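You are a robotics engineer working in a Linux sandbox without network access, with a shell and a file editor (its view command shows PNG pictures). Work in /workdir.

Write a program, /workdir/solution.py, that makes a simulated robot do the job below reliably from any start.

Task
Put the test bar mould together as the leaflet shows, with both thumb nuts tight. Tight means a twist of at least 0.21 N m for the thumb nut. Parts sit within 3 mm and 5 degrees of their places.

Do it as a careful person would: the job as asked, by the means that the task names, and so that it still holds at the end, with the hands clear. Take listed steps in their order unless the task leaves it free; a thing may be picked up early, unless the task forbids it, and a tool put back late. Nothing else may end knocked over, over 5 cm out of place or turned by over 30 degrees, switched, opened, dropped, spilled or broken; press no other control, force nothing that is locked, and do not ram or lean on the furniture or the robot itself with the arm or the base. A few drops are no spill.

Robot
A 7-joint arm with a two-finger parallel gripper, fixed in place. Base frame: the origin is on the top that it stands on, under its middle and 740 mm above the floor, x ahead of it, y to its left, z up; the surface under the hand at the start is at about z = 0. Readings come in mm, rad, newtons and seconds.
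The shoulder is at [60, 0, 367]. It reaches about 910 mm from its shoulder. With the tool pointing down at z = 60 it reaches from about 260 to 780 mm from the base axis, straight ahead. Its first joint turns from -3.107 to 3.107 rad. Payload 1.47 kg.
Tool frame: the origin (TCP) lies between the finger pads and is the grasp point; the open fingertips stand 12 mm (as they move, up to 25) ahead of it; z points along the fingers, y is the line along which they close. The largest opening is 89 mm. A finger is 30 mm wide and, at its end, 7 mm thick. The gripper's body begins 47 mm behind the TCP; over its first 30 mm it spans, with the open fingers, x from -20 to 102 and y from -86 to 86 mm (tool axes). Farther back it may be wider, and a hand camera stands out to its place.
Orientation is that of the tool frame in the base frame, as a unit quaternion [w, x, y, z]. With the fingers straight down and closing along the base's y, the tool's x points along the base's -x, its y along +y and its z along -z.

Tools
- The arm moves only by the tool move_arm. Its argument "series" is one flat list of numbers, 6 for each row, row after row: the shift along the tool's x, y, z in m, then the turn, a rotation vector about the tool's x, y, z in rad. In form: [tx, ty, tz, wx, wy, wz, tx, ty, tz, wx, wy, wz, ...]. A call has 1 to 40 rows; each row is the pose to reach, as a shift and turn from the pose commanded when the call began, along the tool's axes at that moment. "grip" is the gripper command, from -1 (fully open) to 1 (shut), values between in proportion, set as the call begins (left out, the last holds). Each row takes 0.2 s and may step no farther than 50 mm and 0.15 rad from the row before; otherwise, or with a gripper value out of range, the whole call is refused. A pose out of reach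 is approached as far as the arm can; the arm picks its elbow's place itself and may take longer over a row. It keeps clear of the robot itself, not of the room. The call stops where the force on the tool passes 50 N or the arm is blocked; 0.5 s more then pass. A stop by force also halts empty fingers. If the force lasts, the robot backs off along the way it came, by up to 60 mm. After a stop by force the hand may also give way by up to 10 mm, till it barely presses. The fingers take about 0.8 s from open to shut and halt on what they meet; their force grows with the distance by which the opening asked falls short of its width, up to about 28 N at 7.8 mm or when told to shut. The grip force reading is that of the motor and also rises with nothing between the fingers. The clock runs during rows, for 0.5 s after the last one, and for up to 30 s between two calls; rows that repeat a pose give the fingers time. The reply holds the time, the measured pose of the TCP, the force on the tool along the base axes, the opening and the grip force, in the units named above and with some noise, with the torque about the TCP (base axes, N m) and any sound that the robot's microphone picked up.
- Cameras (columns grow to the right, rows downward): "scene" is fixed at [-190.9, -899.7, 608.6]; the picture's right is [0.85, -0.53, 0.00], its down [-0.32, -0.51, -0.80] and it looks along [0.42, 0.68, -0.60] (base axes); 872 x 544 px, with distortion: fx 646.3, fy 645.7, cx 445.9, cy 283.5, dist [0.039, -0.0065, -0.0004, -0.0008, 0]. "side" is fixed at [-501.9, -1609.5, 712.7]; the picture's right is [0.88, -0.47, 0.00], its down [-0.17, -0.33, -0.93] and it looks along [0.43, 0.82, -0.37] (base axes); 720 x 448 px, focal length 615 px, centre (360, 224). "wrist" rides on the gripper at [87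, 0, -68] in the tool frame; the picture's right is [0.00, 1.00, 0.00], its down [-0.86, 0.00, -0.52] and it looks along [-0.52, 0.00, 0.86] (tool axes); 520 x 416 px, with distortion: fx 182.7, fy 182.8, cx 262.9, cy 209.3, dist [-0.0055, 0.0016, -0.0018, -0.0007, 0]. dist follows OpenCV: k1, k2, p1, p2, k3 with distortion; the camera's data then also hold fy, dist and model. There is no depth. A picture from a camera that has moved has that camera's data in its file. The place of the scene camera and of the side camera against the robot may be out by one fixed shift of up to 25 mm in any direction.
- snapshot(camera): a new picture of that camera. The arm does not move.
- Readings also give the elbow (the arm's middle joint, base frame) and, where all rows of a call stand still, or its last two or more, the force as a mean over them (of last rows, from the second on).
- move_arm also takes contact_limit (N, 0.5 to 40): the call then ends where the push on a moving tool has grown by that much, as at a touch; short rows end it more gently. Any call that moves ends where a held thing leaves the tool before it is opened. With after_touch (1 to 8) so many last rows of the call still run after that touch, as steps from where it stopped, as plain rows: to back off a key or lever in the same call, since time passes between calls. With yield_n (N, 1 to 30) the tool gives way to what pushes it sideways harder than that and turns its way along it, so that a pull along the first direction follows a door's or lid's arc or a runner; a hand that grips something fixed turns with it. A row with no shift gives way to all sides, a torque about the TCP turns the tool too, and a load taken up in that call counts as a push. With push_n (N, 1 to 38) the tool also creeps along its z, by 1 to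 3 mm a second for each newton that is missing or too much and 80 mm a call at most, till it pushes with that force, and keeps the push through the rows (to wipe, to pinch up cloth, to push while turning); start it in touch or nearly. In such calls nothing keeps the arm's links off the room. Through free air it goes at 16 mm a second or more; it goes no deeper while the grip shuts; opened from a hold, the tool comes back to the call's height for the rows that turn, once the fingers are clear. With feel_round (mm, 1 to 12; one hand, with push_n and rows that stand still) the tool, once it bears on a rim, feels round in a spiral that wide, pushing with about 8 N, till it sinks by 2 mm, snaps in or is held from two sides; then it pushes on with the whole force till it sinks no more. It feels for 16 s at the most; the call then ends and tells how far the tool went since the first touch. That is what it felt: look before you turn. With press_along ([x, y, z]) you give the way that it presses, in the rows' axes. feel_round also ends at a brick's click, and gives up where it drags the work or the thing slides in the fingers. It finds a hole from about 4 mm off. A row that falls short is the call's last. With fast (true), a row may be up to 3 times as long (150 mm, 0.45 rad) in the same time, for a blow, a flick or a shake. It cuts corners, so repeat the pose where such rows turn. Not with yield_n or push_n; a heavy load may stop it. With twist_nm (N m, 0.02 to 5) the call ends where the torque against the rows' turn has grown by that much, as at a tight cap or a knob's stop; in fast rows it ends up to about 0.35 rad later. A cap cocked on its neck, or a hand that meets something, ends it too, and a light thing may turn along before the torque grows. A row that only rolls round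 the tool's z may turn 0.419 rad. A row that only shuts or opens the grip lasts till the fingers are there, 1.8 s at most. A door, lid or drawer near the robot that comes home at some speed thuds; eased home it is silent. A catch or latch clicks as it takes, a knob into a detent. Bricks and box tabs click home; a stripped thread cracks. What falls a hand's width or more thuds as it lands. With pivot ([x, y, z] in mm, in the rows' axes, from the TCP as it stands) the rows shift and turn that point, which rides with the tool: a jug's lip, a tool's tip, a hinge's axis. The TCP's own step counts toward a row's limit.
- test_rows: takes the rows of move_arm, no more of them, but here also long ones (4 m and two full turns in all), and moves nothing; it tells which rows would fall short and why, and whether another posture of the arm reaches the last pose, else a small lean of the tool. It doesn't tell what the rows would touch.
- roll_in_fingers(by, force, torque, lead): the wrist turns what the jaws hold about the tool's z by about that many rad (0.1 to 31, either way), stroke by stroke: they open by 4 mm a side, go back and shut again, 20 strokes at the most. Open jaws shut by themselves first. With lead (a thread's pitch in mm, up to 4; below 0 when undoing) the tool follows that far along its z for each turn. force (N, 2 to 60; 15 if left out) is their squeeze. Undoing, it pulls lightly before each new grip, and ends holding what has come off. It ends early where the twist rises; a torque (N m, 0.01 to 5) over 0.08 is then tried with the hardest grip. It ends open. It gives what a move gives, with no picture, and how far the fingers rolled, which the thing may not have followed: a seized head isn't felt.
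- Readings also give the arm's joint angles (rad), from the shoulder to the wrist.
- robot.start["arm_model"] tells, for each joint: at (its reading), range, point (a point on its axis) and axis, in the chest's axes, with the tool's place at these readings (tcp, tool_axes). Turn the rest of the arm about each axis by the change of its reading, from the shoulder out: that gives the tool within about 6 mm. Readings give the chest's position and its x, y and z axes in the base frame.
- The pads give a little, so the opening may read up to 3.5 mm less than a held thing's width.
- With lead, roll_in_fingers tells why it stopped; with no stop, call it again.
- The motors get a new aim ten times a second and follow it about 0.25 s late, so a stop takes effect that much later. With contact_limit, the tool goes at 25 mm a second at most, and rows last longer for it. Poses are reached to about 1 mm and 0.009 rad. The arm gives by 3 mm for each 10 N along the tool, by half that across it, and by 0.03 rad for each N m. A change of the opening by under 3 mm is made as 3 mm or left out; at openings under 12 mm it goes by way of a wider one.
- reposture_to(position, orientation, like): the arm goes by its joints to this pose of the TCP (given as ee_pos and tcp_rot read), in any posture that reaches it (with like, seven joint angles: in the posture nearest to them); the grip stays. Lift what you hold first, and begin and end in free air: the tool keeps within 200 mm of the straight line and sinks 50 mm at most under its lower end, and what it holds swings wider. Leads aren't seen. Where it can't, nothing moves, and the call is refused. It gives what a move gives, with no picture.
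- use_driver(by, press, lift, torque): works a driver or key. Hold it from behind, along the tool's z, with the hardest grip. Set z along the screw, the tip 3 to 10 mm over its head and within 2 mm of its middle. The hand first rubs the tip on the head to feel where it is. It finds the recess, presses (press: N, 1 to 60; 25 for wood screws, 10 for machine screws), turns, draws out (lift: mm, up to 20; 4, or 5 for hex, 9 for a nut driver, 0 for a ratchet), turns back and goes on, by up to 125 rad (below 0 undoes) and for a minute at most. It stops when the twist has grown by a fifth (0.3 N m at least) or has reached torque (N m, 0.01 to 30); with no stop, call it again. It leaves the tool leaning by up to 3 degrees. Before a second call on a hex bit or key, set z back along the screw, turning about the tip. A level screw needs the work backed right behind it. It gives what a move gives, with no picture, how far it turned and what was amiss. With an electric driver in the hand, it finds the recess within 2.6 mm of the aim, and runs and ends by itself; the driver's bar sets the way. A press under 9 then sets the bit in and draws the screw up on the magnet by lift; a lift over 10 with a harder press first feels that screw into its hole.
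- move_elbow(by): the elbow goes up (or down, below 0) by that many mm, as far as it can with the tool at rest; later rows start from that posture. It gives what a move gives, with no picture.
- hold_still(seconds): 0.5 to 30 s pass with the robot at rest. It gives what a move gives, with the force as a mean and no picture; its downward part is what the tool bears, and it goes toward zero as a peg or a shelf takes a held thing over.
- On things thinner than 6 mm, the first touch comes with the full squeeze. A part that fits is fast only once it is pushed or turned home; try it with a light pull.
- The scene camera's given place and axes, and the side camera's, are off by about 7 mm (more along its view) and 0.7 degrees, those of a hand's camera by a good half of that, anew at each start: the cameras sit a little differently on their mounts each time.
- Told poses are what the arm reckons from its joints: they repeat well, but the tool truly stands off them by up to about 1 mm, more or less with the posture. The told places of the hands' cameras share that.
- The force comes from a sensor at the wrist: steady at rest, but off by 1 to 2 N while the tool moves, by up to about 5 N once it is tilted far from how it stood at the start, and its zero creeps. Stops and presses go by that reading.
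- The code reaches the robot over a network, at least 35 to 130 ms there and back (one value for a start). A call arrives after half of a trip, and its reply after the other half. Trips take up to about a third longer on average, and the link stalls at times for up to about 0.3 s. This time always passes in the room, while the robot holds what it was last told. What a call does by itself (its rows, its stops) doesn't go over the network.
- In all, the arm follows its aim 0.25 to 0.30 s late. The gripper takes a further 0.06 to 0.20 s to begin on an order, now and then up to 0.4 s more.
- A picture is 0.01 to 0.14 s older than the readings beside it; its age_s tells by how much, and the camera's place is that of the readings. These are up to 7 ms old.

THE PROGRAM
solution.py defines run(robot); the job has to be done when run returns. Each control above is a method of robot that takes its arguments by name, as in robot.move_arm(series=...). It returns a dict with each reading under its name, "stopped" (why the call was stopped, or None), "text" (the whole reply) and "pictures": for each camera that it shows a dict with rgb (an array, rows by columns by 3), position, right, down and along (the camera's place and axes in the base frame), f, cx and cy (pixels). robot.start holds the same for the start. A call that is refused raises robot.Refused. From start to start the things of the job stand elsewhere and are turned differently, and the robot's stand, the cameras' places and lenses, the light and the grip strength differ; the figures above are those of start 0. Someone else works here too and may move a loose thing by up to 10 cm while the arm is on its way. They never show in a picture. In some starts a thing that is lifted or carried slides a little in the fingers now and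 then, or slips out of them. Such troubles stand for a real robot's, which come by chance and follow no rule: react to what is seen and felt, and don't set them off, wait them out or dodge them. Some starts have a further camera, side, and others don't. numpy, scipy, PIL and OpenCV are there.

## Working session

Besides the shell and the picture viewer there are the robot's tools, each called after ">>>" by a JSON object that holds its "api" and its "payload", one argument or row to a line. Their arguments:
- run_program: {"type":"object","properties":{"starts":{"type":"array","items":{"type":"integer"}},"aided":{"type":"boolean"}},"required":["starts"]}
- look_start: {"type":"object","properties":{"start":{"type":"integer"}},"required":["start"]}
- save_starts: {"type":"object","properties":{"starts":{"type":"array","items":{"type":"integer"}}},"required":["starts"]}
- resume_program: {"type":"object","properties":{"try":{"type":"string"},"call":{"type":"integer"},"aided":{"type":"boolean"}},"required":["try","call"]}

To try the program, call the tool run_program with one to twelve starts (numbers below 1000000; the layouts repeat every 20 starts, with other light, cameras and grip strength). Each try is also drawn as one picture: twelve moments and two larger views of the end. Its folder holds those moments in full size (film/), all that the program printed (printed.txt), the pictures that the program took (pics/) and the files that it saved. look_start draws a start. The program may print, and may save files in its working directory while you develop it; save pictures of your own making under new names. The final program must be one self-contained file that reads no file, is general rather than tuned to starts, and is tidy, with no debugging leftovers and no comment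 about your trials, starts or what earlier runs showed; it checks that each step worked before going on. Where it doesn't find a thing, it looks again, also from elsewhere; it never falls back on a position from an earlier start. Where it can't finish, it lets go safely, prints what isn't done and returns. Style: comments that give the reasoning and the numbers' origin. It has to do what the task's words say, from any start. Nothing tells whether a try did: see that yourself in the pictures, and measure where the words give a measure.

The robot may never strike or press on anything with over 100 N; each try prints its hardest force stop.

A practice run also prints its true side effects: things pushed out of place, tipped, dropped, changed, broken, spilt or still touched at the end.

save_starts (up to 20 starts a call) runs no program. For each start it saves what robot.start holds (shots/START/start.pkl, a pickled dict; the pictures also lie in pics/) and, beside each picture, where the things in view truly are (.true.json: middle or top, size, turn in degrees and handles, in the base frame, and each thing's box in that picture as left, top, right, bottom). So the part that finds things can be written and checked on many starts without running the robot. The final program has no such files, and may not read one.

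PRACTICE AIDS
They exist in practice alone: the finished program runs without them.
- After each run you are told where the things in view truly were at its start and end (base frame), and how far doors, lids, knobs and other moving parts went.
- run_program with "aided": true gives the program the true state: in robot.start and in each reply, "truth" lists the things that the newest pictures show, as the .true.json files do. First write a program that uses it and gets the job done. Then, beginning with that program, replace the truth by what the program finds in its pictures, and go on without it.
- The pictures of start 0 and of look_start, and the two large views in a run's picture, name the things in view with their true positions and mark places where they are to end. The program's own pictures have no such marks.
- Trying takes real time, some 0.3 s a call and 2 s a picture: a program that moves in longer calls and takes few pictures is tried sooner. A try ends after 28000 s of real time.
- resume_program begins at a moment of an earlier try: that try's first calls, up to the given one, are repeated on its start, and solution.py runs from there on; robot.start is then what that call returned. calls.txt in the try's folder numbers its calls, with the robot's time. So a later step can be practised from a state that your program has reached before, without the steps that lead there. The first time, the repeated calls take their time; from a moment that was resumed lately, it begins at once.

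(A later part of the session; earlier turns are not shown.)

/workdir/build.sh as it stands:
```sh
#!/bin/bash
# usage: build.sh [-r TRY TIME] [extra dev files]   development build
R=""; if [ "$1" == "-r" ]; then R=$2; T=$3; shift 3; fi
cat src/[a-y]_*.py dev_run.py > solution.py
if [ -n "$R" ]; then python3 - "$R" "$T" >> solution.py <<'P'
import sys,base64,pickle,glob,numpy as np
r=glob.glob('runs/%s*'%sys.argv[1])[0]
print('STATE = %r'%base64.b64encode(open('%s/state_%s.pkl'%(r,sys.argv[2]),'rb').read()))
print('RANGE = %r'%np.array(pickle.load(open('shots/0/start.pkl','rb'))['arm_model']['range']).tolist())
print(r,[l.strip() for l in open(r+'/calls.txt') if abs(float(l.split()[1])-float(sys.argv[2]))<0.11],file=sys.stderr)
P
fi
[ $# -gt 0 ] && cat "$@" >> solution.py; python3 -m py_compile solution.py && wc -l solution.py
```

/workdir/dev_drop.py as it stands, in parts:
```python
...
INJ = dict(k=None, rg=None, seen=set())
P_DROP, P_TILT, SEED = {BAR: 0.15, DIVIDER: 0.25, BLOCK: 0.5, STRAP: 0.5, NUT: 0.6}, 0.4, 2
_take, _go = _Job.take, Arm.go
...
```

>>> {"api": "run_program", "payload": {
  "starts": [200,201,202,203,204,205,206,207,208,209,210,211]
}}

```text
start 200: the program ran to its end; ended at 978 s after 697 calls; force stops 0; side effects: none; picture: runs/052_start200/film.png
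truly, at the start (base frame, mm): slotted end bar middle [190.0, -66.0, 11.0], turned -88.0 degrees; clamp strap middle [366.0, 59.0, 5.0], turned -90.0 degrees; slotted end bar middle [243.0, -5.0, 11.0], turned -89.0 degrees; clamp strap middle [321.0, 147.0, 5.0], turned -98.0 degrees; divider strip middle [261.0, -468.0, 23.0], turned -82.0 degrees; divider strip middle [293.0, -463.0, 23.0], turned -82.0 degrees; divider strip middle [325.0, -459.0, 23.0], turned -82.0 degrees; divider strip middle [356.0, -454.0, 23.0], turned -82.0 degrees; divider strip middle [388.0, -450.0, 23.0], turned -82.0 degrees; stop block middle [199.0, -500.0, 19.0], turned -119.0 degrees; stop block middle [139.0, -530.0, 19.0], turned -117.0 degrees; stop block middle [241.0, -569.0, 19.0], turned -57.0 degrees; thumb nut middle [195.0, -652.0, 9.0], turned -110.0 degrees; thumb nut middle [356.0, -587.0, 9.0], turned -82.0 degrees; mould base plate middle [240.0, -250.0, 33.0], turned -90.0 degrees; divider holder middle [325.0, -459.0, 10.0], turned -82.0 degrees
truly, at the end (base frame, mm): slotted end bar middle [240.0, -173.0, 29.0], turned 90.0 degrees; clamp strap middle [240.0, -328.0, 45.0], turned -90.0 degrees; slotted end bar middle [240.0, -328.0, 29.0], turned -90.0 degrees; clamp strap middle [239.0, -174.0, 45.0], turned -90.0 degrees; divider strip middle [214.0, -249.0, 29.0], turned -90.0 degrees; divider strip middle [240.0, -249.0, 29.0], turned -90.0 degrees; divider strip middle [266.0, -251.0, 29.0], turned -90.0 degrees; divider strip middle [292.0, -251.0, 29.0], turned -90.0 degrees; divider strip middle [188.0, -251.0, 29.0], turned 90.0 degrees; stop block middle [252.0, -240.0, 37.0], turned 90.0 degrees; stop block middle [227.0, -265.0, 37.0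], turned -180.0 degrees; stop block middle [200.0, -290.0, 37.0], turned 180.0 degrees; thumb nut middle [240.0, -173.0, 59.0], turned -126.0 degrees; thumb nut middle [240.0, -327.0, 59.0], turned 99.0 degrees; mould base plate middle [240.0, -250.0, 33.0], turned -90.0 degrees; divider holder middle [325.0, -459.0, 10.0], turned -82.0 degrees
Trying again: the divider did not go in
Done: the mould is together and both thumb nuts are tight.

start 201: the program ran to its end; ended at 988 s after 689 calls; force stops 0; side effects: none; picture: runs/052_start201/film.png
truly, at the start (base frame, mm): slotted end bar middle [186.0, 310.0, 11.0], turned -85.0 degrees; clamp strap middle [159.0, 467.0, 5.0], turned -90.0 degrees; slotted end bar middle [251.0, 387.0, 11.0], turned -96.0 degrees; clamp strap middle [172.0, 535.0, 5.0], turned -101.0 degrees; divider strip middle [233.0, -84.0, 23.0], turned -101.0 degrees; divider strip middle [265.0, -91.0, 23.0], turned -101.0 degrees; divider strip middle [296.0, -97.0, 23.0], turned -101.0 degrees; divider strip middle [328.0, -103.0, 23.0], turned -101.0 degrees; divider strip middle [359.0, -110.0, 23.0], turned -101.0 degrees; stop block middle [163.0, -212.0, 19.0], turned -99.0 degrees; stop block middle [139.0, -153.0, 19.0], turned -91.0 degrees; stop block middle [267.0, -203.0, 19.0], turned -54.0 degrees; thumb nut middle [84.0, -198.0, 9.0], turned -54.0 degrees; thumb nut middle [332.0, -281.0, 9.0], turned -67.0 degrees; divider holder middle [296.0, -97.0, 10.0], turned -101.0 degrees; leaflet middle [493.0, 218.0, 133.0], turned -99.0 degrees
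truly, at the end (base frame, mm): slotted end bar middle [240.0, 228.0, 29.0], turned 90.0 degrees; clamp strap middle [240.0, 227.0, 45.0], turned -90.0 degrees; slotted end bar middle [240.0, 72.0, 29.0], turned -90.0 degrees; clamp strap middle [240.0, 73.0, 45.0], turned -90.0 degrees; divider strip middle [292.0, 149.0, 29.0], turned 90.0 degrees; divider strip middle [266.0, 149.0, 29.0], turned 90.0 degrees; divider strip middle [240.0, 150.0, 29.0], turned 90.0 degrees; divider strip middle [214.0, 151.0, 29.0], turned 90.0 degrees; divider strip middle [187.0, 150.0, 29.0], turned 90.0 degrees; stop block middle [228.0, 135.0, 37.0], turned 0.0 degrees; stop block middle [253.0, 160.0, 37.0], turned 0.0 degrees; stop block middle [202.0, 110.0, 37.0], turned 0.0 degrees; thumb nut middle [240.0, 227.0, 59.0], turned 3.0 degrees; thumb nut middle [240.0, 73.0, 59.0], turned -42.0 degrees; mould base plate middle [240.0, 150.0, 33.0], turned -90.0 degrees; leaflet middle [493.0, 218.0, 133.0], turned -99.0 degrees
Done: the mould is together and both thumb nuts are tight.

start 202: the program ran to its end; ended at 974 s after 673 calls; force stops 0; side effects: none; picture: runs/052_start202/film.png
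truly, at the start (base frame, mm): slotted end bar middle [344.0, 231.0, 11.0], turned -87.0 degrees; clamp strap middle [352.0, 356.0, 5.0], turned -79.0 degrees; slotted end bar middle [171.0, 287.0, 11.0], turned -71.0 degrees; clamp strap middle [141.0, 416.0, 5.0], turned -82.0 degrees; divider strip middle [89.0, -215.0, 23.0], turned -68.0 degrees; divider strip middle [119.0, -203.0, 23.0], turned -68.0 degrees; divider strip middle [148.0, -191.0, 23.0], turned -68.0 degrees; divider strip middle [178.0, -179.0, 23.0], turned -68.0 degrees; divider strip middle [208.0, -168.0, 23.0], turned -68.0 degrees; stop block middle [134.0, -332.0, 19.0], turned -118.0 degrees; stop block middle [181.0, -322.0, 19.0], turned -92.0 degrees; stop block middle [356.0, -236.0, 19.0], turned -66.0 degrees; thumb nut middle [84.0, -352.0, 9.0], turned -97.0 degrees; thumb nut middle [369.0, -337.0, 9.0], turned -90.0 degrees; leaflet middle [587.0, 104.0, 133.0], turned -85.0 degrees; mould base plate middle [240.0, 50.0, 33.0], turned -90.0 degrees
truly, at the end (base frame, mm): slotted end bar middle [239.0, -28.0, 29.0], turned -89.0 degrees; clamp strap middle [239.0, -27.0, 45.0], turned -89.0 degrees; slotted end bar middle [237.0, 127.0, 29.0], turned 91.0 degrees; clamp strap middle [237.0, 127.0, 45.0], turned -89.0 degrees; divider strip middle [290.0, 51.0, 29.0], turned 91.0 degrees; divider strip middle [212.0, 50.0, 29.0], turned 91.0 degrees; divider strip middle [265.0, 50.0, 29.0], turned 91.0 degrees; divider strip middle [238.0, 50.0, 29.0], turned 91.0 degrees; divider strip middle [186.0, 49.0, 29.0], turned 91.0 degrees; stop block middle [252.0, 60.0, 37.0], turned -89.0 degrees; stop block middle [200.0, 9.0, 37.0], turned 1.0 degrees; stop block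 middle [226.0, 35.0, 37.0], turned 1.0 degrees; thumb nut middle [237.0, 127.0, 59.0], turned -24.0 degrees; thumb nut middle [240.0, -27.0, 59.0], turned -78.0 degrees; mould base plate middle [238.0, 50.0, 33.0], turned -89.0 degrees; leaflet middle [587.0, 104.0, 133.0], turned -85.0 degrees
Done: the mould is together and both thumb nuts are tight.

start 203: the program ran to its end; ended at 1279 s after 876 calls; force stops 0; side effects: none; picture: runs/052_start203/film.png
truly, at the start (base frame, mm): slotted end bar middle [205.0, -95.0, 11.0], turned -96.0 degrees; clamp strap middle [249.0, 45.0, 5.0], turned -97.0 degrees; slotted end bar middle [262.0, -30.0, 11.0], turned -86.0 degrees; clamp strap middle [200.0, 140.0, 5.0], turned -59.0 degrees; divider strip middle [229.0, -492.0, 23.0], turned -92.0 degrees; divider strip middle [261.0, -493.0, 23.0], turned -92.0 degrees; divider strip middle [293.0, -494.0, 23.0], turned -92.0 degrees; divider strip middle [325.0, -495.0, 23.0], turned -92.0 degrees; divider strip middle [357.0, -496.0, 23.0], turned -92.0 degrees; stop block middle [104.0, -627.0, 19.0], turned -83.0 degrees; stop block middle [184.0, -642.0, 19.0], turned -68.0 degrees; stop block middle [407.0, -574.0, 19.0], turned -53.0 degrees; thumb nut middle [317.0, -651.0, 9.0], turned -65.0 degrees; thumb nut middle [159.0, -550.0, 9.0], turned -100.0 degrees; divider holder middle [293.0, -494.0, 10.0], turned -92.0 degrees; mould base plate middle [240.0, -250.0, 33.0], turned -90.0 degrees
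truly, at the end (base frame, mm): slotted end bar middle [240.0, -173.0, 29.0], turned 90.0 degrees; clamp strap middle [241.0, -173.0, 45.0], turned -90.0 degrees; slotted end bar middle [240.0, -328.0, 29.0], turned -90.0 degrees; clamp strap middle [240.0, -327.0, 45.0], turned -90.0 degrees; divider strip middle [189.0, -251.0, 29.0], turned 90.0 degrees; divider strip middle [214.0, -251.0, 29.0], turned -90.0 degrees; divider strip middle [266.0, -251.0, 29.0], turned 90.0 degrees; divider strip middle [240.0, -251.0, 29.0], turned -90.0 degrees; divider strip middle [292.0, -251.0, 29.0], turned -90.0 degrees; stop block middle [227.0, -266.0, 37.0], turned 0.0 degrees; stop block middle [253.0, -241.0, 37.0], turned 0.0 degrees; stop block middle [201.0, -291.0, 37.0], turned 180.0 degrees; thumb nut middle [240.0, -173.0, 59.0], turned 126.0 degrees; thumb nut middle [240.0, -327.0, 59.0], turned 83.0 degrees; mould base plate middle [240.0, -250.0, 33.0], turned -90.0 degrees; leaflet middle [586.0, -114.0, 133.0], turned -94.0 degrees
Trying again: the part has left the fingers
Trying again: the part has left the fingers
Trying again: the part has left the fingers
Trying again: the part has left the fingers
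Done: the mould is together and both thumb nuts are tight.

start 204: the program ran to its end; ended at 1041 s after 734 calls; force stops 0; side effects: none; picture: runs/052_start204/film.png
truly, at the start (base frame, mm): slotted end bar middle [312.0, 6.0, 11.0], turned -101.0 degrees; clamp strap middle [214.0, 175.0, 5.0], turned -89.0 degrees; slotted end bar middle [241.0, 94.0, 11.0], turned -75.0 degrees; clamp strap middle [124.0, 260.0, 5.0], turned -104.0 degrees; divider strip middle [273.0, -381.0, 23.0], turned -85.0 degrees; divider strip middle [305.0, -378.0, 23.0], turned -85.0 degrees; divider strip middle [337.0, -376.0, 23.0], turned -85.0 degrees; divider strip middle [369.0, -373.0, 23.0], turned -85.0 degrees; divider strip middle [401.0, -370.0, 23.0], turned -85.0 degrees; stop block middle [153.0, -511.0, 19.0], turned -63.0 degrees; stop block middle [222.0, -522.0, 19.0], turned -99.0 degrees; stop block middle [203.0, -447.0, 19.0], turned -104.0 degrees; thumb nut middle [44.0, -527.0, 9.0], turned -123.0 degrees; thumb nut middle [331.0, -560.0, 9.0], turned -93.0 degrees; divider holder middle [337.0, -376.0, 10.0], turned -85.0 degrees; mould base plate middle [240.0, -150.0, 33.0], turned -90.0 degrees
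truly, at the end (base frame, mm): slotted end bar middle [240.0, -72.0, 29.0], turned 90.0 degrees; clamp strap middle [239.0, -227.0, 45.0], turned -91.0 degrees; slotted end bar middle [240.0, -228.0, 29.0], turned -90.0 degrees; clamp strap middle [241.0, -73.0, 45.0], turned -90.0 degrees; divider strip middle [188.0, -151.0, 29.0], turned -90.0 degrees; divider strip middle [214.0, -151.0, 29.0], turned -90.0 degrees; divider strip middle [266.0, -149.0, 29.0], turned -90.0 degrees; divider strip middle [241.0, -151.0, 29.0], turned -90.0 degrees; divider strip middle [292.0, -151.0, 29.0], turned -90.0 degrees; stop block middle [201.0, -191.0, 37.0], turned -90.0 degrees; stop block middle [227.0, -166.0, 37.0], turned -90.0 degrees; stop block middle [253.0, -140.0, 37.0], turned -90.0 degrees; thumb nut middle [240.0, -227.0, 59.0], turned -12.0 degrees; thumb nut middle [240.0, -73.0, 59.0], turned 82.0 degrees; mould base plate middle [240.0, -150.0, 33.0], turned -90.0 degrees; leaflet middle [561.0, -135.0, 133.0], turned -90.0 degrees
Trying again: the fingers did not get to the end bar
Trying again: the arm fell short of a pose
Trying again: the part has left the fingers
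Done: the mould is together and both thumb nuts are tight.

start 205: the program ran to its end; ended at 979 s after 686 calls; force stops 0; side effects: none; picture: runs/052_start205/film.png
truly, at the start (base frame, mm): slotted end bar middle [692.0, -320.0, 11.0], turned -180.0 degrees; clamp strap middle [758.0, -130.0, 5.0], turned 150.0 degrees; slotted end bar middle [775.0, -309.0, 11.0], turned -173.0 degrees; clamp strap middle [870.0, -105.0, 5.0], turned 162.0 degrees; divider strip middle [322.0, -263.0, 23.0], turned -164.0 degrees; divider strip middle [331.0, -294.0, 23.0], turned -164.0 degrees; divider strip middle [340.0, -325.0, 23.0], turned -164.0 degrees; divider strip middle [348.0, -355.0, 23.0], turned -164.0 degrees; divider strip middle [357.0, -386.0, 23.0], turned -164.0 degrees; stop block middle [185.0, -157.0, 19.0], turned -176.0 degrees; stop block middle [281.0, -157.0, 19.0], turned -169.0 degrees; stop block middle [192.0, -231.0, 19.0], turned 173.0 degrees; thumb nut middle [93.0, -315.0, 9.0], turned -156.0 degrees; thumb nut middle [118.0, -237.0, 9.0], turned 158.0 degrees; mould base plate middle [550.0, -240.0, 33.0], turned 180.0 degrees; divider holder middle [340.0, -325.0, 10.0], turned -164.0 degrees
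truly, at the end (base frame, mm): slotted end bar middle [473.0, -240.0, 29.0], turned 180.0 degrees; clamp strap middle [473.0, -241.0, 45.0], turned 180.0 degrees; slotted end bar middle [628.0, -241.0, 29.0], turned 0.0 degrees; clamp strap middle [628.0, -241.0, 45.0], turned -180.0 degrees; divider strip middle [550.0, -189.0, 29.0], turned 180.0 degrees; divider strip middle [550.0, -214.0, 29.0], turned 0.0 degrees; divider strip middle [551.0, -240.0, 29.0], turned 0.0 degrees; divider strip middle [551.0, -267.0, 29.0], turned 0.0 degrees; divider strip middle [549.0, -293.0, 29.0], turned 0.0 degrees; stop block middle [560.0, -253.0, 37.0], turned -90.0 degrees; stop block middle [535.0, -227.0, 37.0], turned 0.0 degrees; stop block middle [511.0, -201.0, 37.0], turned 179.0 degrees; thumb nut middle [473.0, -240.0, 59.0], turned 66.0 degrees; thumb nut middle [627.0, -240.0, 59.0], turned -170.0 degrees; mould base plate middle [550.0, -240.0, 33.0], turned 180.0 degrees; divider holder middle [340.0, -324.0, 10.0], turned -164.0 degrees
Done: the mould is together and both thumb nuts are tight.

start 206: the program ran to its end; ended at 934 s after 666 calls; force stops 0; side effects: none; picture: runs/052_start206/film.png
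truly, at the start (base frame, mm): slotted end bar middle [202.0, -77.0, 11.0], turned -100.0 degrees; clamp strap middle [239.0, 72.0, 5.0], turned -95.0 degrees; slotted end bar middle [264.0, 11.0, 11.0], turned -89.0 degrees; clamp strap middle [271.0, 178.0, 5.0], turned -67.0 degrees; divider strip middle [85.0, -432.0, 23.0], turned -125.0 degrees; divider strip middle [111.0, -451.0, 23.0], turned -125.0 degrees; divider strip middle [137.0, -469.0, 23.0], turned -125.0 degrees; divider strip middle [164.0, -488.0, 23.0], turned -125.0 degrees; divider strip middle [190.0, -506.0, 23.0], turned -125.0 degrees; stop block middle [171.0, -601.0, 19.0], turned -67.0 degrees; stop block middle [354.0, -544.0, 19.0], turned -87.0 degrees; stop block middle [265.0, -477.0, 19.0], turned -102.0 degrees; thumb nut middle [192.0, -711.0, 9.0], turned -106.0 degrees; thumb nut middle [300.0, -550.0, 9.0], turned -108.0 degrees; leaflet middle [528.0, -119.0, 133.0], turned -94.0 degrees; mould base plate middle [240.0, -250.0, 33.0], turned -90.0 degrees
truly, at the end (base frame, mm): slotted end bar middle [240.0, -172.0, 29.0], turned 90.0 degrees; clamp strap middle [241.0, -174.0, 45.0], turned -90.0 degrees; slotted end bar middle [239.0, -328.0, 29.0], turned -90.0 degrees; clamp strap middle [240.0, -327.0, 45.0], turned -90.0 degrees; divider strip middle [266.0, -249.0, 29.0], turned -90.0 degrees; divider strip middle [188.0, -251.0, 29.0], turned 90.0 degrees; divider strip middle [214.0, -251.0, 29.0], turned -90.0 degrees; divider strip middle [292.0, -251.0, 29.0], turned -90.0 degrees; divider strip middle [240.0, -250.0, 29.0], turned -90.0 degrees; stop block middle [200.0, -291.0, 37.0], turned -180.0 degrees; stop block middle [227.0, -266.0, 37.0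], turned 180.0 degrees; stop block middle [252.0, -241.0, 37.0], turned -180.0 degrees; thumb nut middle [240.0, -173.0, 59.0], turned 39.0 degrees; thumb nut middle [240.0, -327.0, 59.0], turned 56.0 degrees; mould base plate middle [240.0, -250.0, 33.0], turned -90.0 degrees; leaflet middle [528.0, -119.0, 133.0], turned -94.0 degrees
Done: the mould is together and both thumb nuts are tight.

start 207: the program ran to its end; ended at 1093 s after 750 calls; force stops 0; side effects: none; picture: runs/052_start207/film.png
truly, at the start (base frame, mm): slotted end bar middle [201.0, 229.0, 11.0], turned -85.0 degrees; clamp strap middle [236.0, 371.0, 5.0], turned -82.0 degrees; slotted end bar middle [204.0, 306.0, 11.0], turned -86.0 degrees; clamp strap middle [165.0, 439.0, 5.0], turned -96.0 degrees; divider strip middle [247.0, -137.0, 23.0], turned -130.0 degrees; divider strip middle [272.0, -157.0, 23.0], turned -130.0 degrees; divider strip middle [296.0, -178.0, 23.0], turned -130.0 degrees; divider strip middle [321.0, -198.0, 23.0], turned -130.0 degrees; divider strip middle [345.0, -219.0, 23.0], turned -130.0 degrees; stop block middle [134.0, -262.0, 19.0], turned -124.0 degrees; stop block middle [121.0, -318.0, 19.0], turned -93.0 degrees; stop block middle [187.0, -319.0, 19.0], turned -94.0 degrees; thumb nut middle [107.0, -372.0, 9.0], turned -114.0 degrees; thumb nut middle [224.0, -405.0, 9.0], turned -64.0 degrees; divider holder middle [296.0, -178.0, 10.0], turned -130.0 degrees; leaflet middle [514.0, -75.0, 133.0], turned -91.0 degrees
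truly, at the end (base frame, mm): slotted end bar middle [240.0, -27.0, 29.0], turned -89.0 degrees; clamp strap middle [237.0, 128.0, 45.0], turned -89.0 degrees; slotted end bar middle [238.0, 128.0, 29.0], turned 91.0 degrees; clamp strap middle [239.0, -26.0, 45.0], turned -89.0 degrees; divider strip middle [291.0, 51.0, 29.0], turned -89.0 degrees; divider strip middle [265.0, 51.0, 29.0], turned -89.0 degrees; divider strip middle [239.0, 50.0, 29.0], turned -89.0 degrees; divider strip middle [213.0, 51.0, 29.0], turned -89.0 degrees; divider strip middle [187.0, 51.0, 29.0], turned -89.0 degrees; stop block middle [252.0, 60.0, 37.0], turned -89.0 degrees; stop block middle [226.0, 34.0, 37.0], turned 1.0 degrees; stop block middle [201.0, 10.0, 37.0], turned 1.0 degrees; thumb nut middle [240.0, -27.0, 59.0], turned -62.0 degrees; thumb nut middle [237.0, 127.0, 59.0], turned -22.0 degrees; mould base plate middle [239.0, 50.0, 33.0], turned -89.0 degrees; divider holder middle [295.0, -177.0, 10.0], turned -130.0 degrees
Trying again: the part has left the fingers
Done: the mould is together and both thumb nuts are tight.

start 208: the program ran to its end; ended at 857 s after 644 calls; force stops 0; side effects: none; picture: runs/052_start208/film.png
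truly, at the start (base frame, mm): slotted end bar middle [334.0, 126.0, 11.0], turned -36.0 degrees; clamp strap middle [221.0, 173.0, 5.0], turned -32.0 degrees; slotted end bar middle [196.0, 0.0, 11.0], turned -48.0 degrees; clamp strap middle [173.0, 331.0, 5.0], turned -17.0 degrees; divider strip middle [518.0, -184.0, 23.0], turned -65.0 degrees; divider strip middle [547.0, -170.0, 23.0], turned -65.0 degrees; divider strip middle [575.0, -156.0, 23.0], turned -65.0 degrees; divider strip middle [604.0, -143.0, 23.0], turned -65.0 degrees; divider strip middle [633.0, -129.0, 23.0], turned -65.0 degrees; stop block middle [422.0, -300.0, 19.0], turned -30.0 degrees; stop block middle [619.0, -352.0, 19.0], turned -17.0 degrees; stop block middle [681.0, -85.0, 19.0], turned -41.0 degrees; thumb nut middle [526.0, -348.0, 9.0], turned -67.0 degrees; thumb nut middle [733.0, -307.0, 9.0], turned -81.0 degrees; mould base plate middle [382.0, -42.0, 33.0], turned -45.0 degrees; divider holder middle [575.0, -156.0, 10.0], turned -65.0 degrees
truly, at the end (base frame, mm): slotted end bar middle [327.0, 13.0, 29.0], turned 135.0 degrees; clamp strap middle [437.0, -97.0, 45.0], turned -45.0 degrees; slotted end bar middle [437.0, -97.0, 29.0], turned -45.0 degrees; clamp strap middle [327.0, 12.0, 45.0], turned 135.0 degrees; divider strip middle [420.0, -6.0, 29.0], turned -45.0 degrees; divider strip middle [401.0, -24.0, 29.0], turned -45.0 degrees; divider strip middle [364.0, -62.0, 29.0], turned -45.0 degrees; divider strip middle [381.0, -42.0, 29.0], turned -45.0 degrees; divider strip middle [345.0, -79.0, 29.0], turned -45.0 degrees; stop block middle [382.0, -98.0, 37.0], turned -135.0 degrees; stop block middle [384.0, -27.0, 37.0], turned 45.0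 degrees; stop block middle [383.0, -63.0, 37.0], turned -135.0 degrees; thumb nut middle [327.0, 12.0, 59.0], turned 82.0 degrees; thumb nut middle [436.0, -97.0, 59.0], turned -98.0 degrees; mould base plate middle [382.0, -42.0, 33.0], turned -45.0 degrees; divider holder middle [575.0, -156.0, 10.0], turned -65.0 degrees
Done: the mould is together and both thumb nuts are tight.

start 209: the program ran to its end; ended at 926 s after 649 calls; force stops 0; side effects: none; picture: runs/052_start209/film.png
truly, at the start (base frame, mm): slotted end bar middle [225.0, 16.0, 11.0], turned -78.0 degrees; clamp strap middle [201.0, 165.0, 5.0], turned -92.0 degrees; slotted end bar middle [267.0, 99.0, 11.0], turned -95.0 degrees; clamp strap middle [195.0, 273.0, 5.0], turned -72.0 degrees; divider strip middle [105.0, -347.0, 23.0], turned -101.0 degrees; divider strip middle [137.0, -353.0, 23.0], turned -101.0 degrees; divider strip middle [168.0, -359.0, 23.0], turned -101.0 degrees; divider strip middle [200.0, -365.0, 23.0], turned -101.0 degrees; divider strip middle [231.0, -371.0, 23.0], turned -101.0 degrees; stop block middle [238.0, -547.0, 19.0], turned -109.0 degrees; stop block middle [181.0, -476.0, 19.0], turned -77.0 degrees; stop block middle [352.0, -477.0, 19.0], turned -70.0 degrees; thumb nut middle [166.0, -603.0, 9.0], turned -61.0 degrees; thumb nut middle [298.0, -608.0, 9.0], turned -89.0 degrees; leaflet middle [541.0, -96.0, 133.0], turned -71.0 degrees; mould base plate middle [240.0, -150.0, 33.0], turned -90.0 degrees
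truly, at the end (base frame, mm): slotted end bar middle [240.0, -73.0, 29.0], turned 90.0 degrees; clamp strap middle [241.0, -73.0, 45.0], turned -90.0 degrees; slotted end bar middle [240.0, -228.0, 29.0], turned -90.0 degrees; clamp strap middle [240.0, -227.0, 45.0], turned -90.0 degrees; divider strip middle [188.0, -150.0, 29.0], turned -90.0 degrees; divider strip middle [214.0, -150.0, 29.0], turned -90.0 degrees; divider strip middle [240.0, -151.0, 29.0], turned -90.0 degrees; divider strip middle [266.0, -150.0, 29.0], turned -90.0 degrees; divider strip middle [293.0, -151.0, 29.0], turned -90.0 degrees; stop block middle [254.0, -140.0, 37.0], turned -90.0 degrees; stop block middle [201.0, -191.0, 37.0], turned -90.0 degrees; stop block middle [227.0, -166.0, 37.0], turned -90.0 degrees; thumb nut middle [240.0, -227.0, 59.0], turned -95.0 degrees; thumb nut middle [240.0, -73.0, 59.0], turned 96.0 degrees; mould base plate middle [240.0, -150.0, 33.0], turned -90.0 degrees; leaflet middle [541.0, -96.0, 133.0], turned -71.0 degrees
Done: the mould is together and both thumb nuts are tight.

start 210: the program ran to its end; ended at 1169 s after 801 calls; force stops 0; side effects: none; picture: runs/052_start210/film.png
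truly, at the start (base frame, mm): slotted end bar middle [236.0, -39.0, 11.0], turned -89.0 degrees; clamp strap middle [272.0, 123.0, 5.0], turned -88.0 degrees; slotted end bar middle [193.0, 55.0, 11.0], turned -85.0 degrees; clamp strap middle [323.0, 222.0, 5.0], turned -107.0 degrees; divider strip middle [148.0, -413.0, 23.0], turned -95.0 degrees; divider strip middle [180.0, -415.0, 23.0], turned -95.0 degrees; divider strip middle [212.0, -418.0, 23.0], turned -95.0 degrees; divider strip middle [244.0, -421.0, 23.0], turned -95.0 degrees; divider strip middle [276.0, -423.0, 23.0], turned -95.0 degrees; stop block middle [178.0, -534.0, 19.0], turned -132.0 degrees; stop block middle [203.0, -579.0, 19.0], turned -92.0 degrees; stop block middle [355.0, -533.0, 19.0], turned -47.0 degrees; thumb nut middle [54.0, -580.0, 9.0], turned -117.0 degrees; thumb nut middle [157.0, -626.0, 9.0], turned -59.0 degrees; leaflet middle [475.0, -280.0, 133.0], turned -84.0 degrees; mould base plate middle [240.0, -200.0, 33.0], turned -90.0 degrees
truly, at the end (base frame, mm): slotted end bar middle [240.0, -122.0, 29.0], turned 90.0 degrees; clamp strap middle [241.0, -123.0, 45.0], turned -90.0 degrees; slotted end bar middle [240.0, -278.0, 29.0], turned -90.0 degrees; clamp strap middle [241.0, -278.0, 45.0], turned 90.0 degrees; divider strip middle [188.0, -201.0, 29.0], turned -90.0 degrees; divider strip middle [214.0, -199.0, 29.0], turned -90.0 degrees; divider strip middle [240.0, -199.0, 29.0], turned -90.0 degrees; divider strip middle [266.0, -201.0, 29.0], turned -90.0 degrees; divider strip middle [292.0, -201.0, 29.0], turned 90.0 degrees; stop block middle [253.0, -190.0, 37.0], turned 90.0 degrees; stop block middle [201.0, -240.0, 37.0], turned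 0.0 degrees; stop block middle [227.0, -216.0, 37.0], turned -90.0 degrees; thumb nut middle [240.0, -123.0, 59.0], turned -93.0 degrees; thumb nut middle [240.0, -277.0, 59.0], turned -53.0 degrees; mould base plate middle [240.0, -200.0, 33.0], turned -90.0 degrees; divider holder middle [212.0, -418.0, 10.0], turned -95.0 degrees
Trying again: the part has left the fingers
Trying again: the part has left the fingers
Trying again: the part has left the fingers
Done: the mould is together and both thumb nuts are tight.

start 211: the program ran to its end; ended at 1068 s after 720 calls; force stops 0; side effects: none; picture: runs/052_start211/film.png
truly, at the start (base frame, mm): slotted end bar middle [612.0, -341.0, 11.0], turned 135.0 degrees; clamp strap middle [804.0, -366.0, 5.0], turned 129.0 degrees; slotted end bar middle [757.0, -298.0, 11.0], turned 121.0 degrees; clamp strap middle [704.0, -504.0, 5.0], turned 108.0 degrees; divider strip middle [411.0, 13.0, 23.0], turned 120.0 degrees; divider strip middle [384.0, -3.0, 23.0], turned 120.0 degrees; divider strip middle [356.0, -19.0, 23.0], turned 120.0 degrees; divider strip middle [328.0, -35.0, 23.0], turned 120.0 degrees; divider strip middle [301.0, -51.0, 23.0], turned 120.0 degrees; stop block middle [379.0, 149.0, 19.0], turned 107.0 degrees; stop block middle [243.0, 81.0, 19.0], turned 99.0 degrees; stop block middle [207.0, -25.0, 19.0], turned -174.0 degrees; thumb nut middle [291.0, 204.0, 9.0], turned 152.0 degrees; thumb nut middle [164.0, 52.0, 9.0], turned 140.0 degrees; leaflet middle [313.0, -508.0, 133.0], turned 140.0 degrees; mould base plate middle [502.0, -205.0, 33.0], turned 135.0 degrees
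truly, at the end (base frame, mm): slotted end bar middle [448.0, -150.0, 29.0], turned 135.0 degrees; clamp strap middle [557.0, -260.0, 45.0], turned -45.0 degrees; slotted end bar middle [557.0, -260.0, 29.0], turned -45.0 degrees; clamp strap middle [448.0, -151.0, 45.0], turned 135.0 degrees; divider strip middle [485.0, -224.0, 29.0], turned -45.0 degrees; divider strip middle [503.0, -205.0, 29.0], turned -45.0 degrees; divider strip middle [467.0, -243.0, 29.0], turned 135.0 degrees; divider strip middle [521.0, -187.0, 29.0], turned -45.0 degrees; divider strip middle [538.0, -168.0, 29.0], turned 135.0 degrees; stop block middle [501.0, -221.0, 37.0], turned -135.0 degrees; stop block middle [501.0, -185.0, 37.0], turned -45.0 degrees; stop block middle [502.0, -149.0, 37.0], turned 135.0 degrees; thumb nut middle [448.0, -151.0, 59.0], turned -59.0 degrees; thumb nut middle [557.0, -260.0, 59.0], turned 113.0 degrees; mould base plate middle [502.0, -205.0, 33.0], turned 135.0 degrees; leaflet middle [313.0, -508.0, 133.0], turned 140.0 degrees
Done: the mould is together and both thumb nuts are tight.
```

View /workdir/runs/052_start204/film.png

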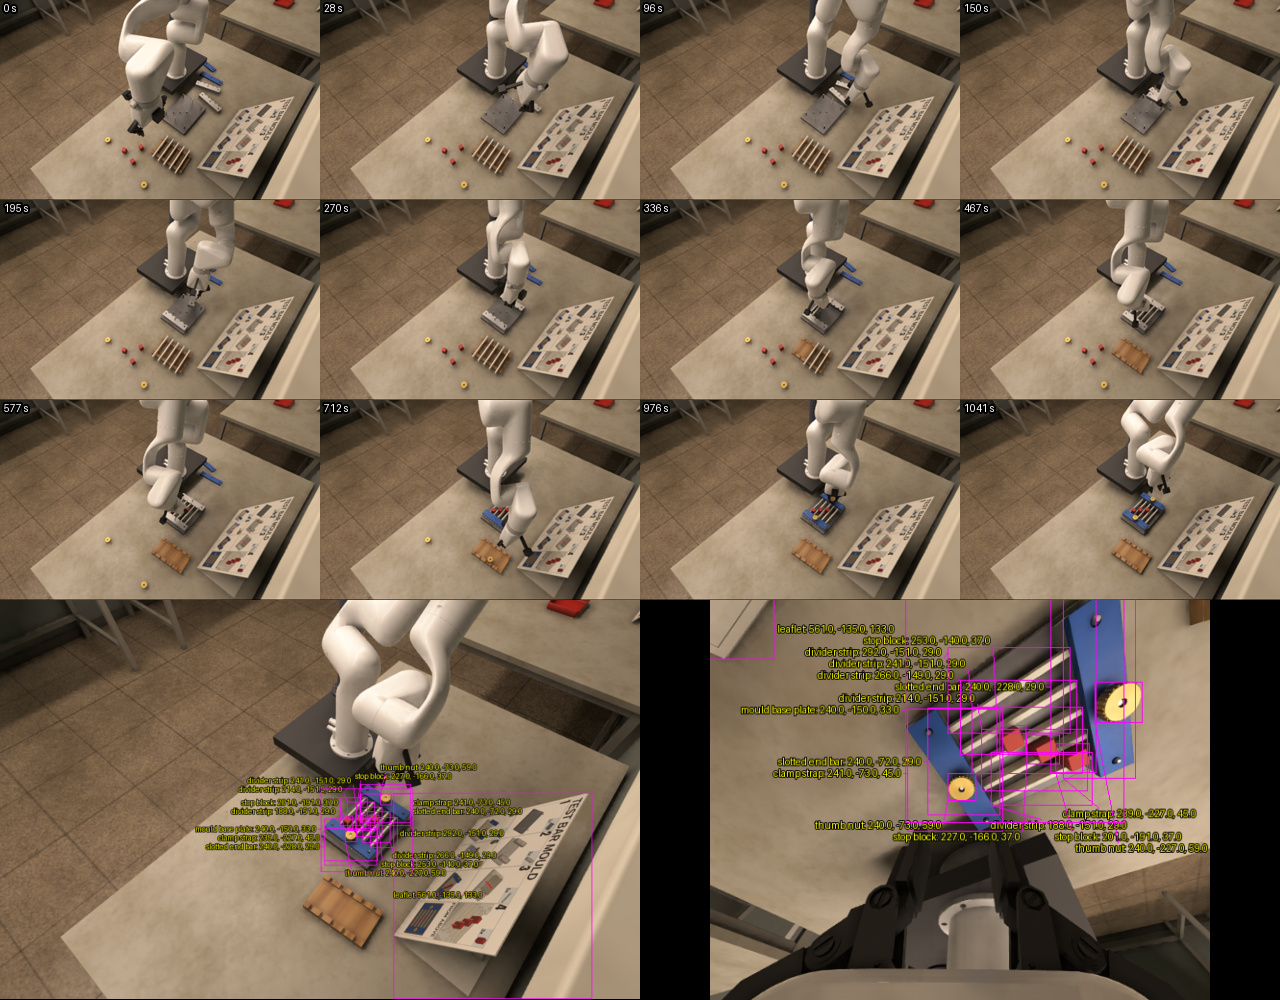

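```bash
cd /workdir; cp solution.py bak/release_052.py; sed -n 28,75p runs/052_start204/calls.txt; ls runs/052_start204/pics | sed -n 1,60p | tr '\n' ' '
```

```text
28 50.0 s reposture_to
29 52.1 s reposture_to
30 52.2 s snapshot
31 57.0 s reposture_to
32 57.1 s snapshot
33 88.5 s move_arm
34 90.2 s test_rows
35 90.3 s test_rows
36 91.8 s reposture_to
37 91.9 s test_rows
38 92.0 s snapshot
39 93.4 s move_arm
40 95.8 s move_arm
41 99.0 s move_arm
42 100.7 s reposture_to
43 100.7 s snapshot
44 102.3 s reposture_to
45 103.5 s reposture_to
46 103.5 s snapshot
47 105.7 s reposture_to
48 107.3 s reposture_to
49 107.4 s snapshot
50 132.9 s move_arm
51 134.9 s test_rows
52 134.9 s test_rows
53 136.1 s reposture_to
54 137.6 s reposture_to
55 137.7 s test_rows
56 137.7 s snapshot
57 139.2 s move_arm
58 141.9 s move_arm
59 141.9 s snapshot
60 143.8 s move_arm
61 145.6 s move_arm
62 146.6 s reposture_to
63 147.7 s reposture_to
64 148.6 s reposture_to
65 149.6 s reposture_to
66 150.6 s reposture_to
67 151.6 s reposture_to
68 151.6 s snapshot
69 152.7 s reposture_to
70 153.6 s reposture_to
71 153.7 s test_rows
72 155.1 s move_arm
73 155.2 s snapshot
74 156.3 s move_arm
75 161.3 s move_arm
000_scene.json 000_scene.png 000_side.json 000_side.png 000_wrist.json 000_wrist.png 004_wrist.json 004_wrist.png 007_wrist.json 007_wrist.png 009_wrist.json 009_wrist.png 013_wrist.json 013_wrist.png 019_wrist.json 019_wrist.png 025_wrist.json 025_wrist.png 027_wrist.json 027_wrist.png 030_wrist.json 030_wrist.png 034_wrist.json 034_wrist.png 037_wrist.json 037_wrist.png 040_wrist.json 040_wrist.png 047_wrist.json 047_wrist.png 053_wrist.json 053_wrist.png 057_wrist.json 057_wrist.png 060_wrist.json 060_wrist.png 068_wrist.json 068_wrist.png 072_wrist.json 072_wrist.png 082_wrist.json 082_wrist.png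 087_wrist.json 087_wrist.png 094_wrist.json 094_wrist.png 103_wrist.json 103_wrist.png 107_wrist.json 107_wrist.png 139_wrist.json 139_wrist.png 143_wrist.json 143_wrist.png 152_wrist.json 152_wrist.png 158_wrist.json 158_wrist.png 164_wrist.json 164_wrist.png 
```

```bash
cd /workdir && python - <<'E'
import cv2,numpy as np
d='runs/052_start204/'
I=[cv2.imread(d+'pics/%03d_wrist.png'%i) for i in (47,53,57,60,68,72)]
cv2.imwrite('v/a.png',np.vstack([np.hstack(I[:3]),np.hstack(I[3:])]))
E
ls runs/052_start204/film | head -20
```

```text
00_0s.png
01_28s.png
02_96s.png
03_150s.png
04_195s.png
05_270s.png
06_336s.png
07_467s.png
08_577s.png
09_712s.png
10_976s.png
11_1041s.png
```

View /workdir/v/a.png

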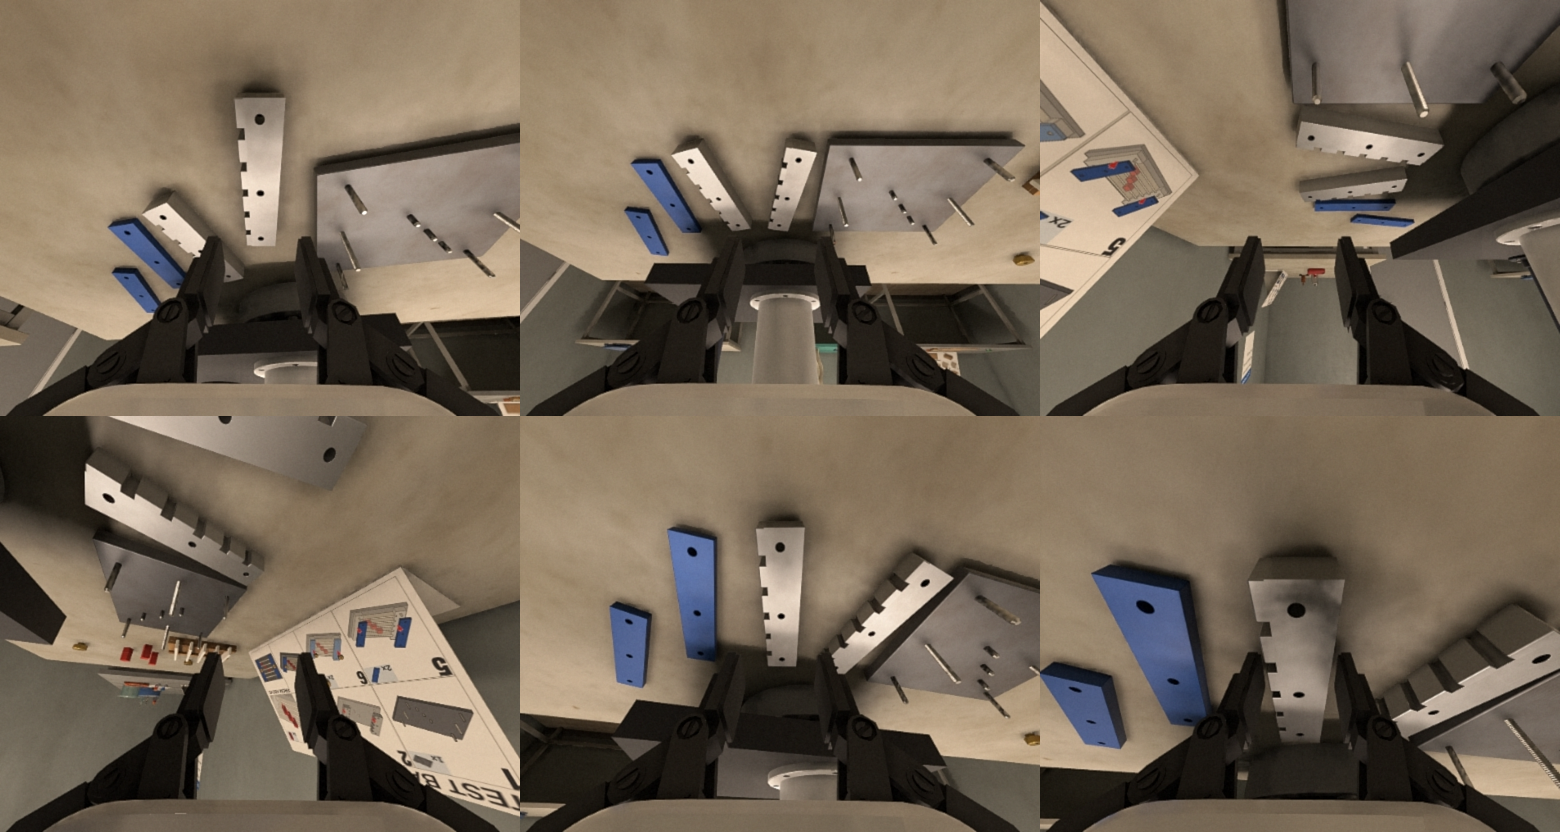

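```bash
cd /workdir && sed -i 's/0.4, 2$/0.4, 3/; s/INJ\[.rg.\].random() < 0.2:/INJ["rg"].random() < (0.5 if self.held.shape is NUT else 0.1):/' dev_drop.py && sed -i 's/{BAR: 0.15, DIVIDER: 0.25, BLOCK: 0.5, STRAP: 0.5, NUT: 0.6}/{BAR: 0.2, DIVIDER: 0.2, BLOCK: 0.6, STRAP: 0.3, NUT: 0.7}/' dev_drop.py && grep -n "SEED =\|< (0.5" dev_drop.py; ./build.sh dev_drop.py; python -c "import solution"
```

```text
4:P_DROP, P_TILT, SEED = {BAR: 0.2, DIVIDER: 0.2, BLOCK: 0.6, STRAP: 0.3, NUT: 0.7}, 0.4, 3
27:    if n not in INJ['seen'] and INJ["rg"].random() < (0.5 if self.held.shape is NUT else 0.1):
2409 solution.py
```

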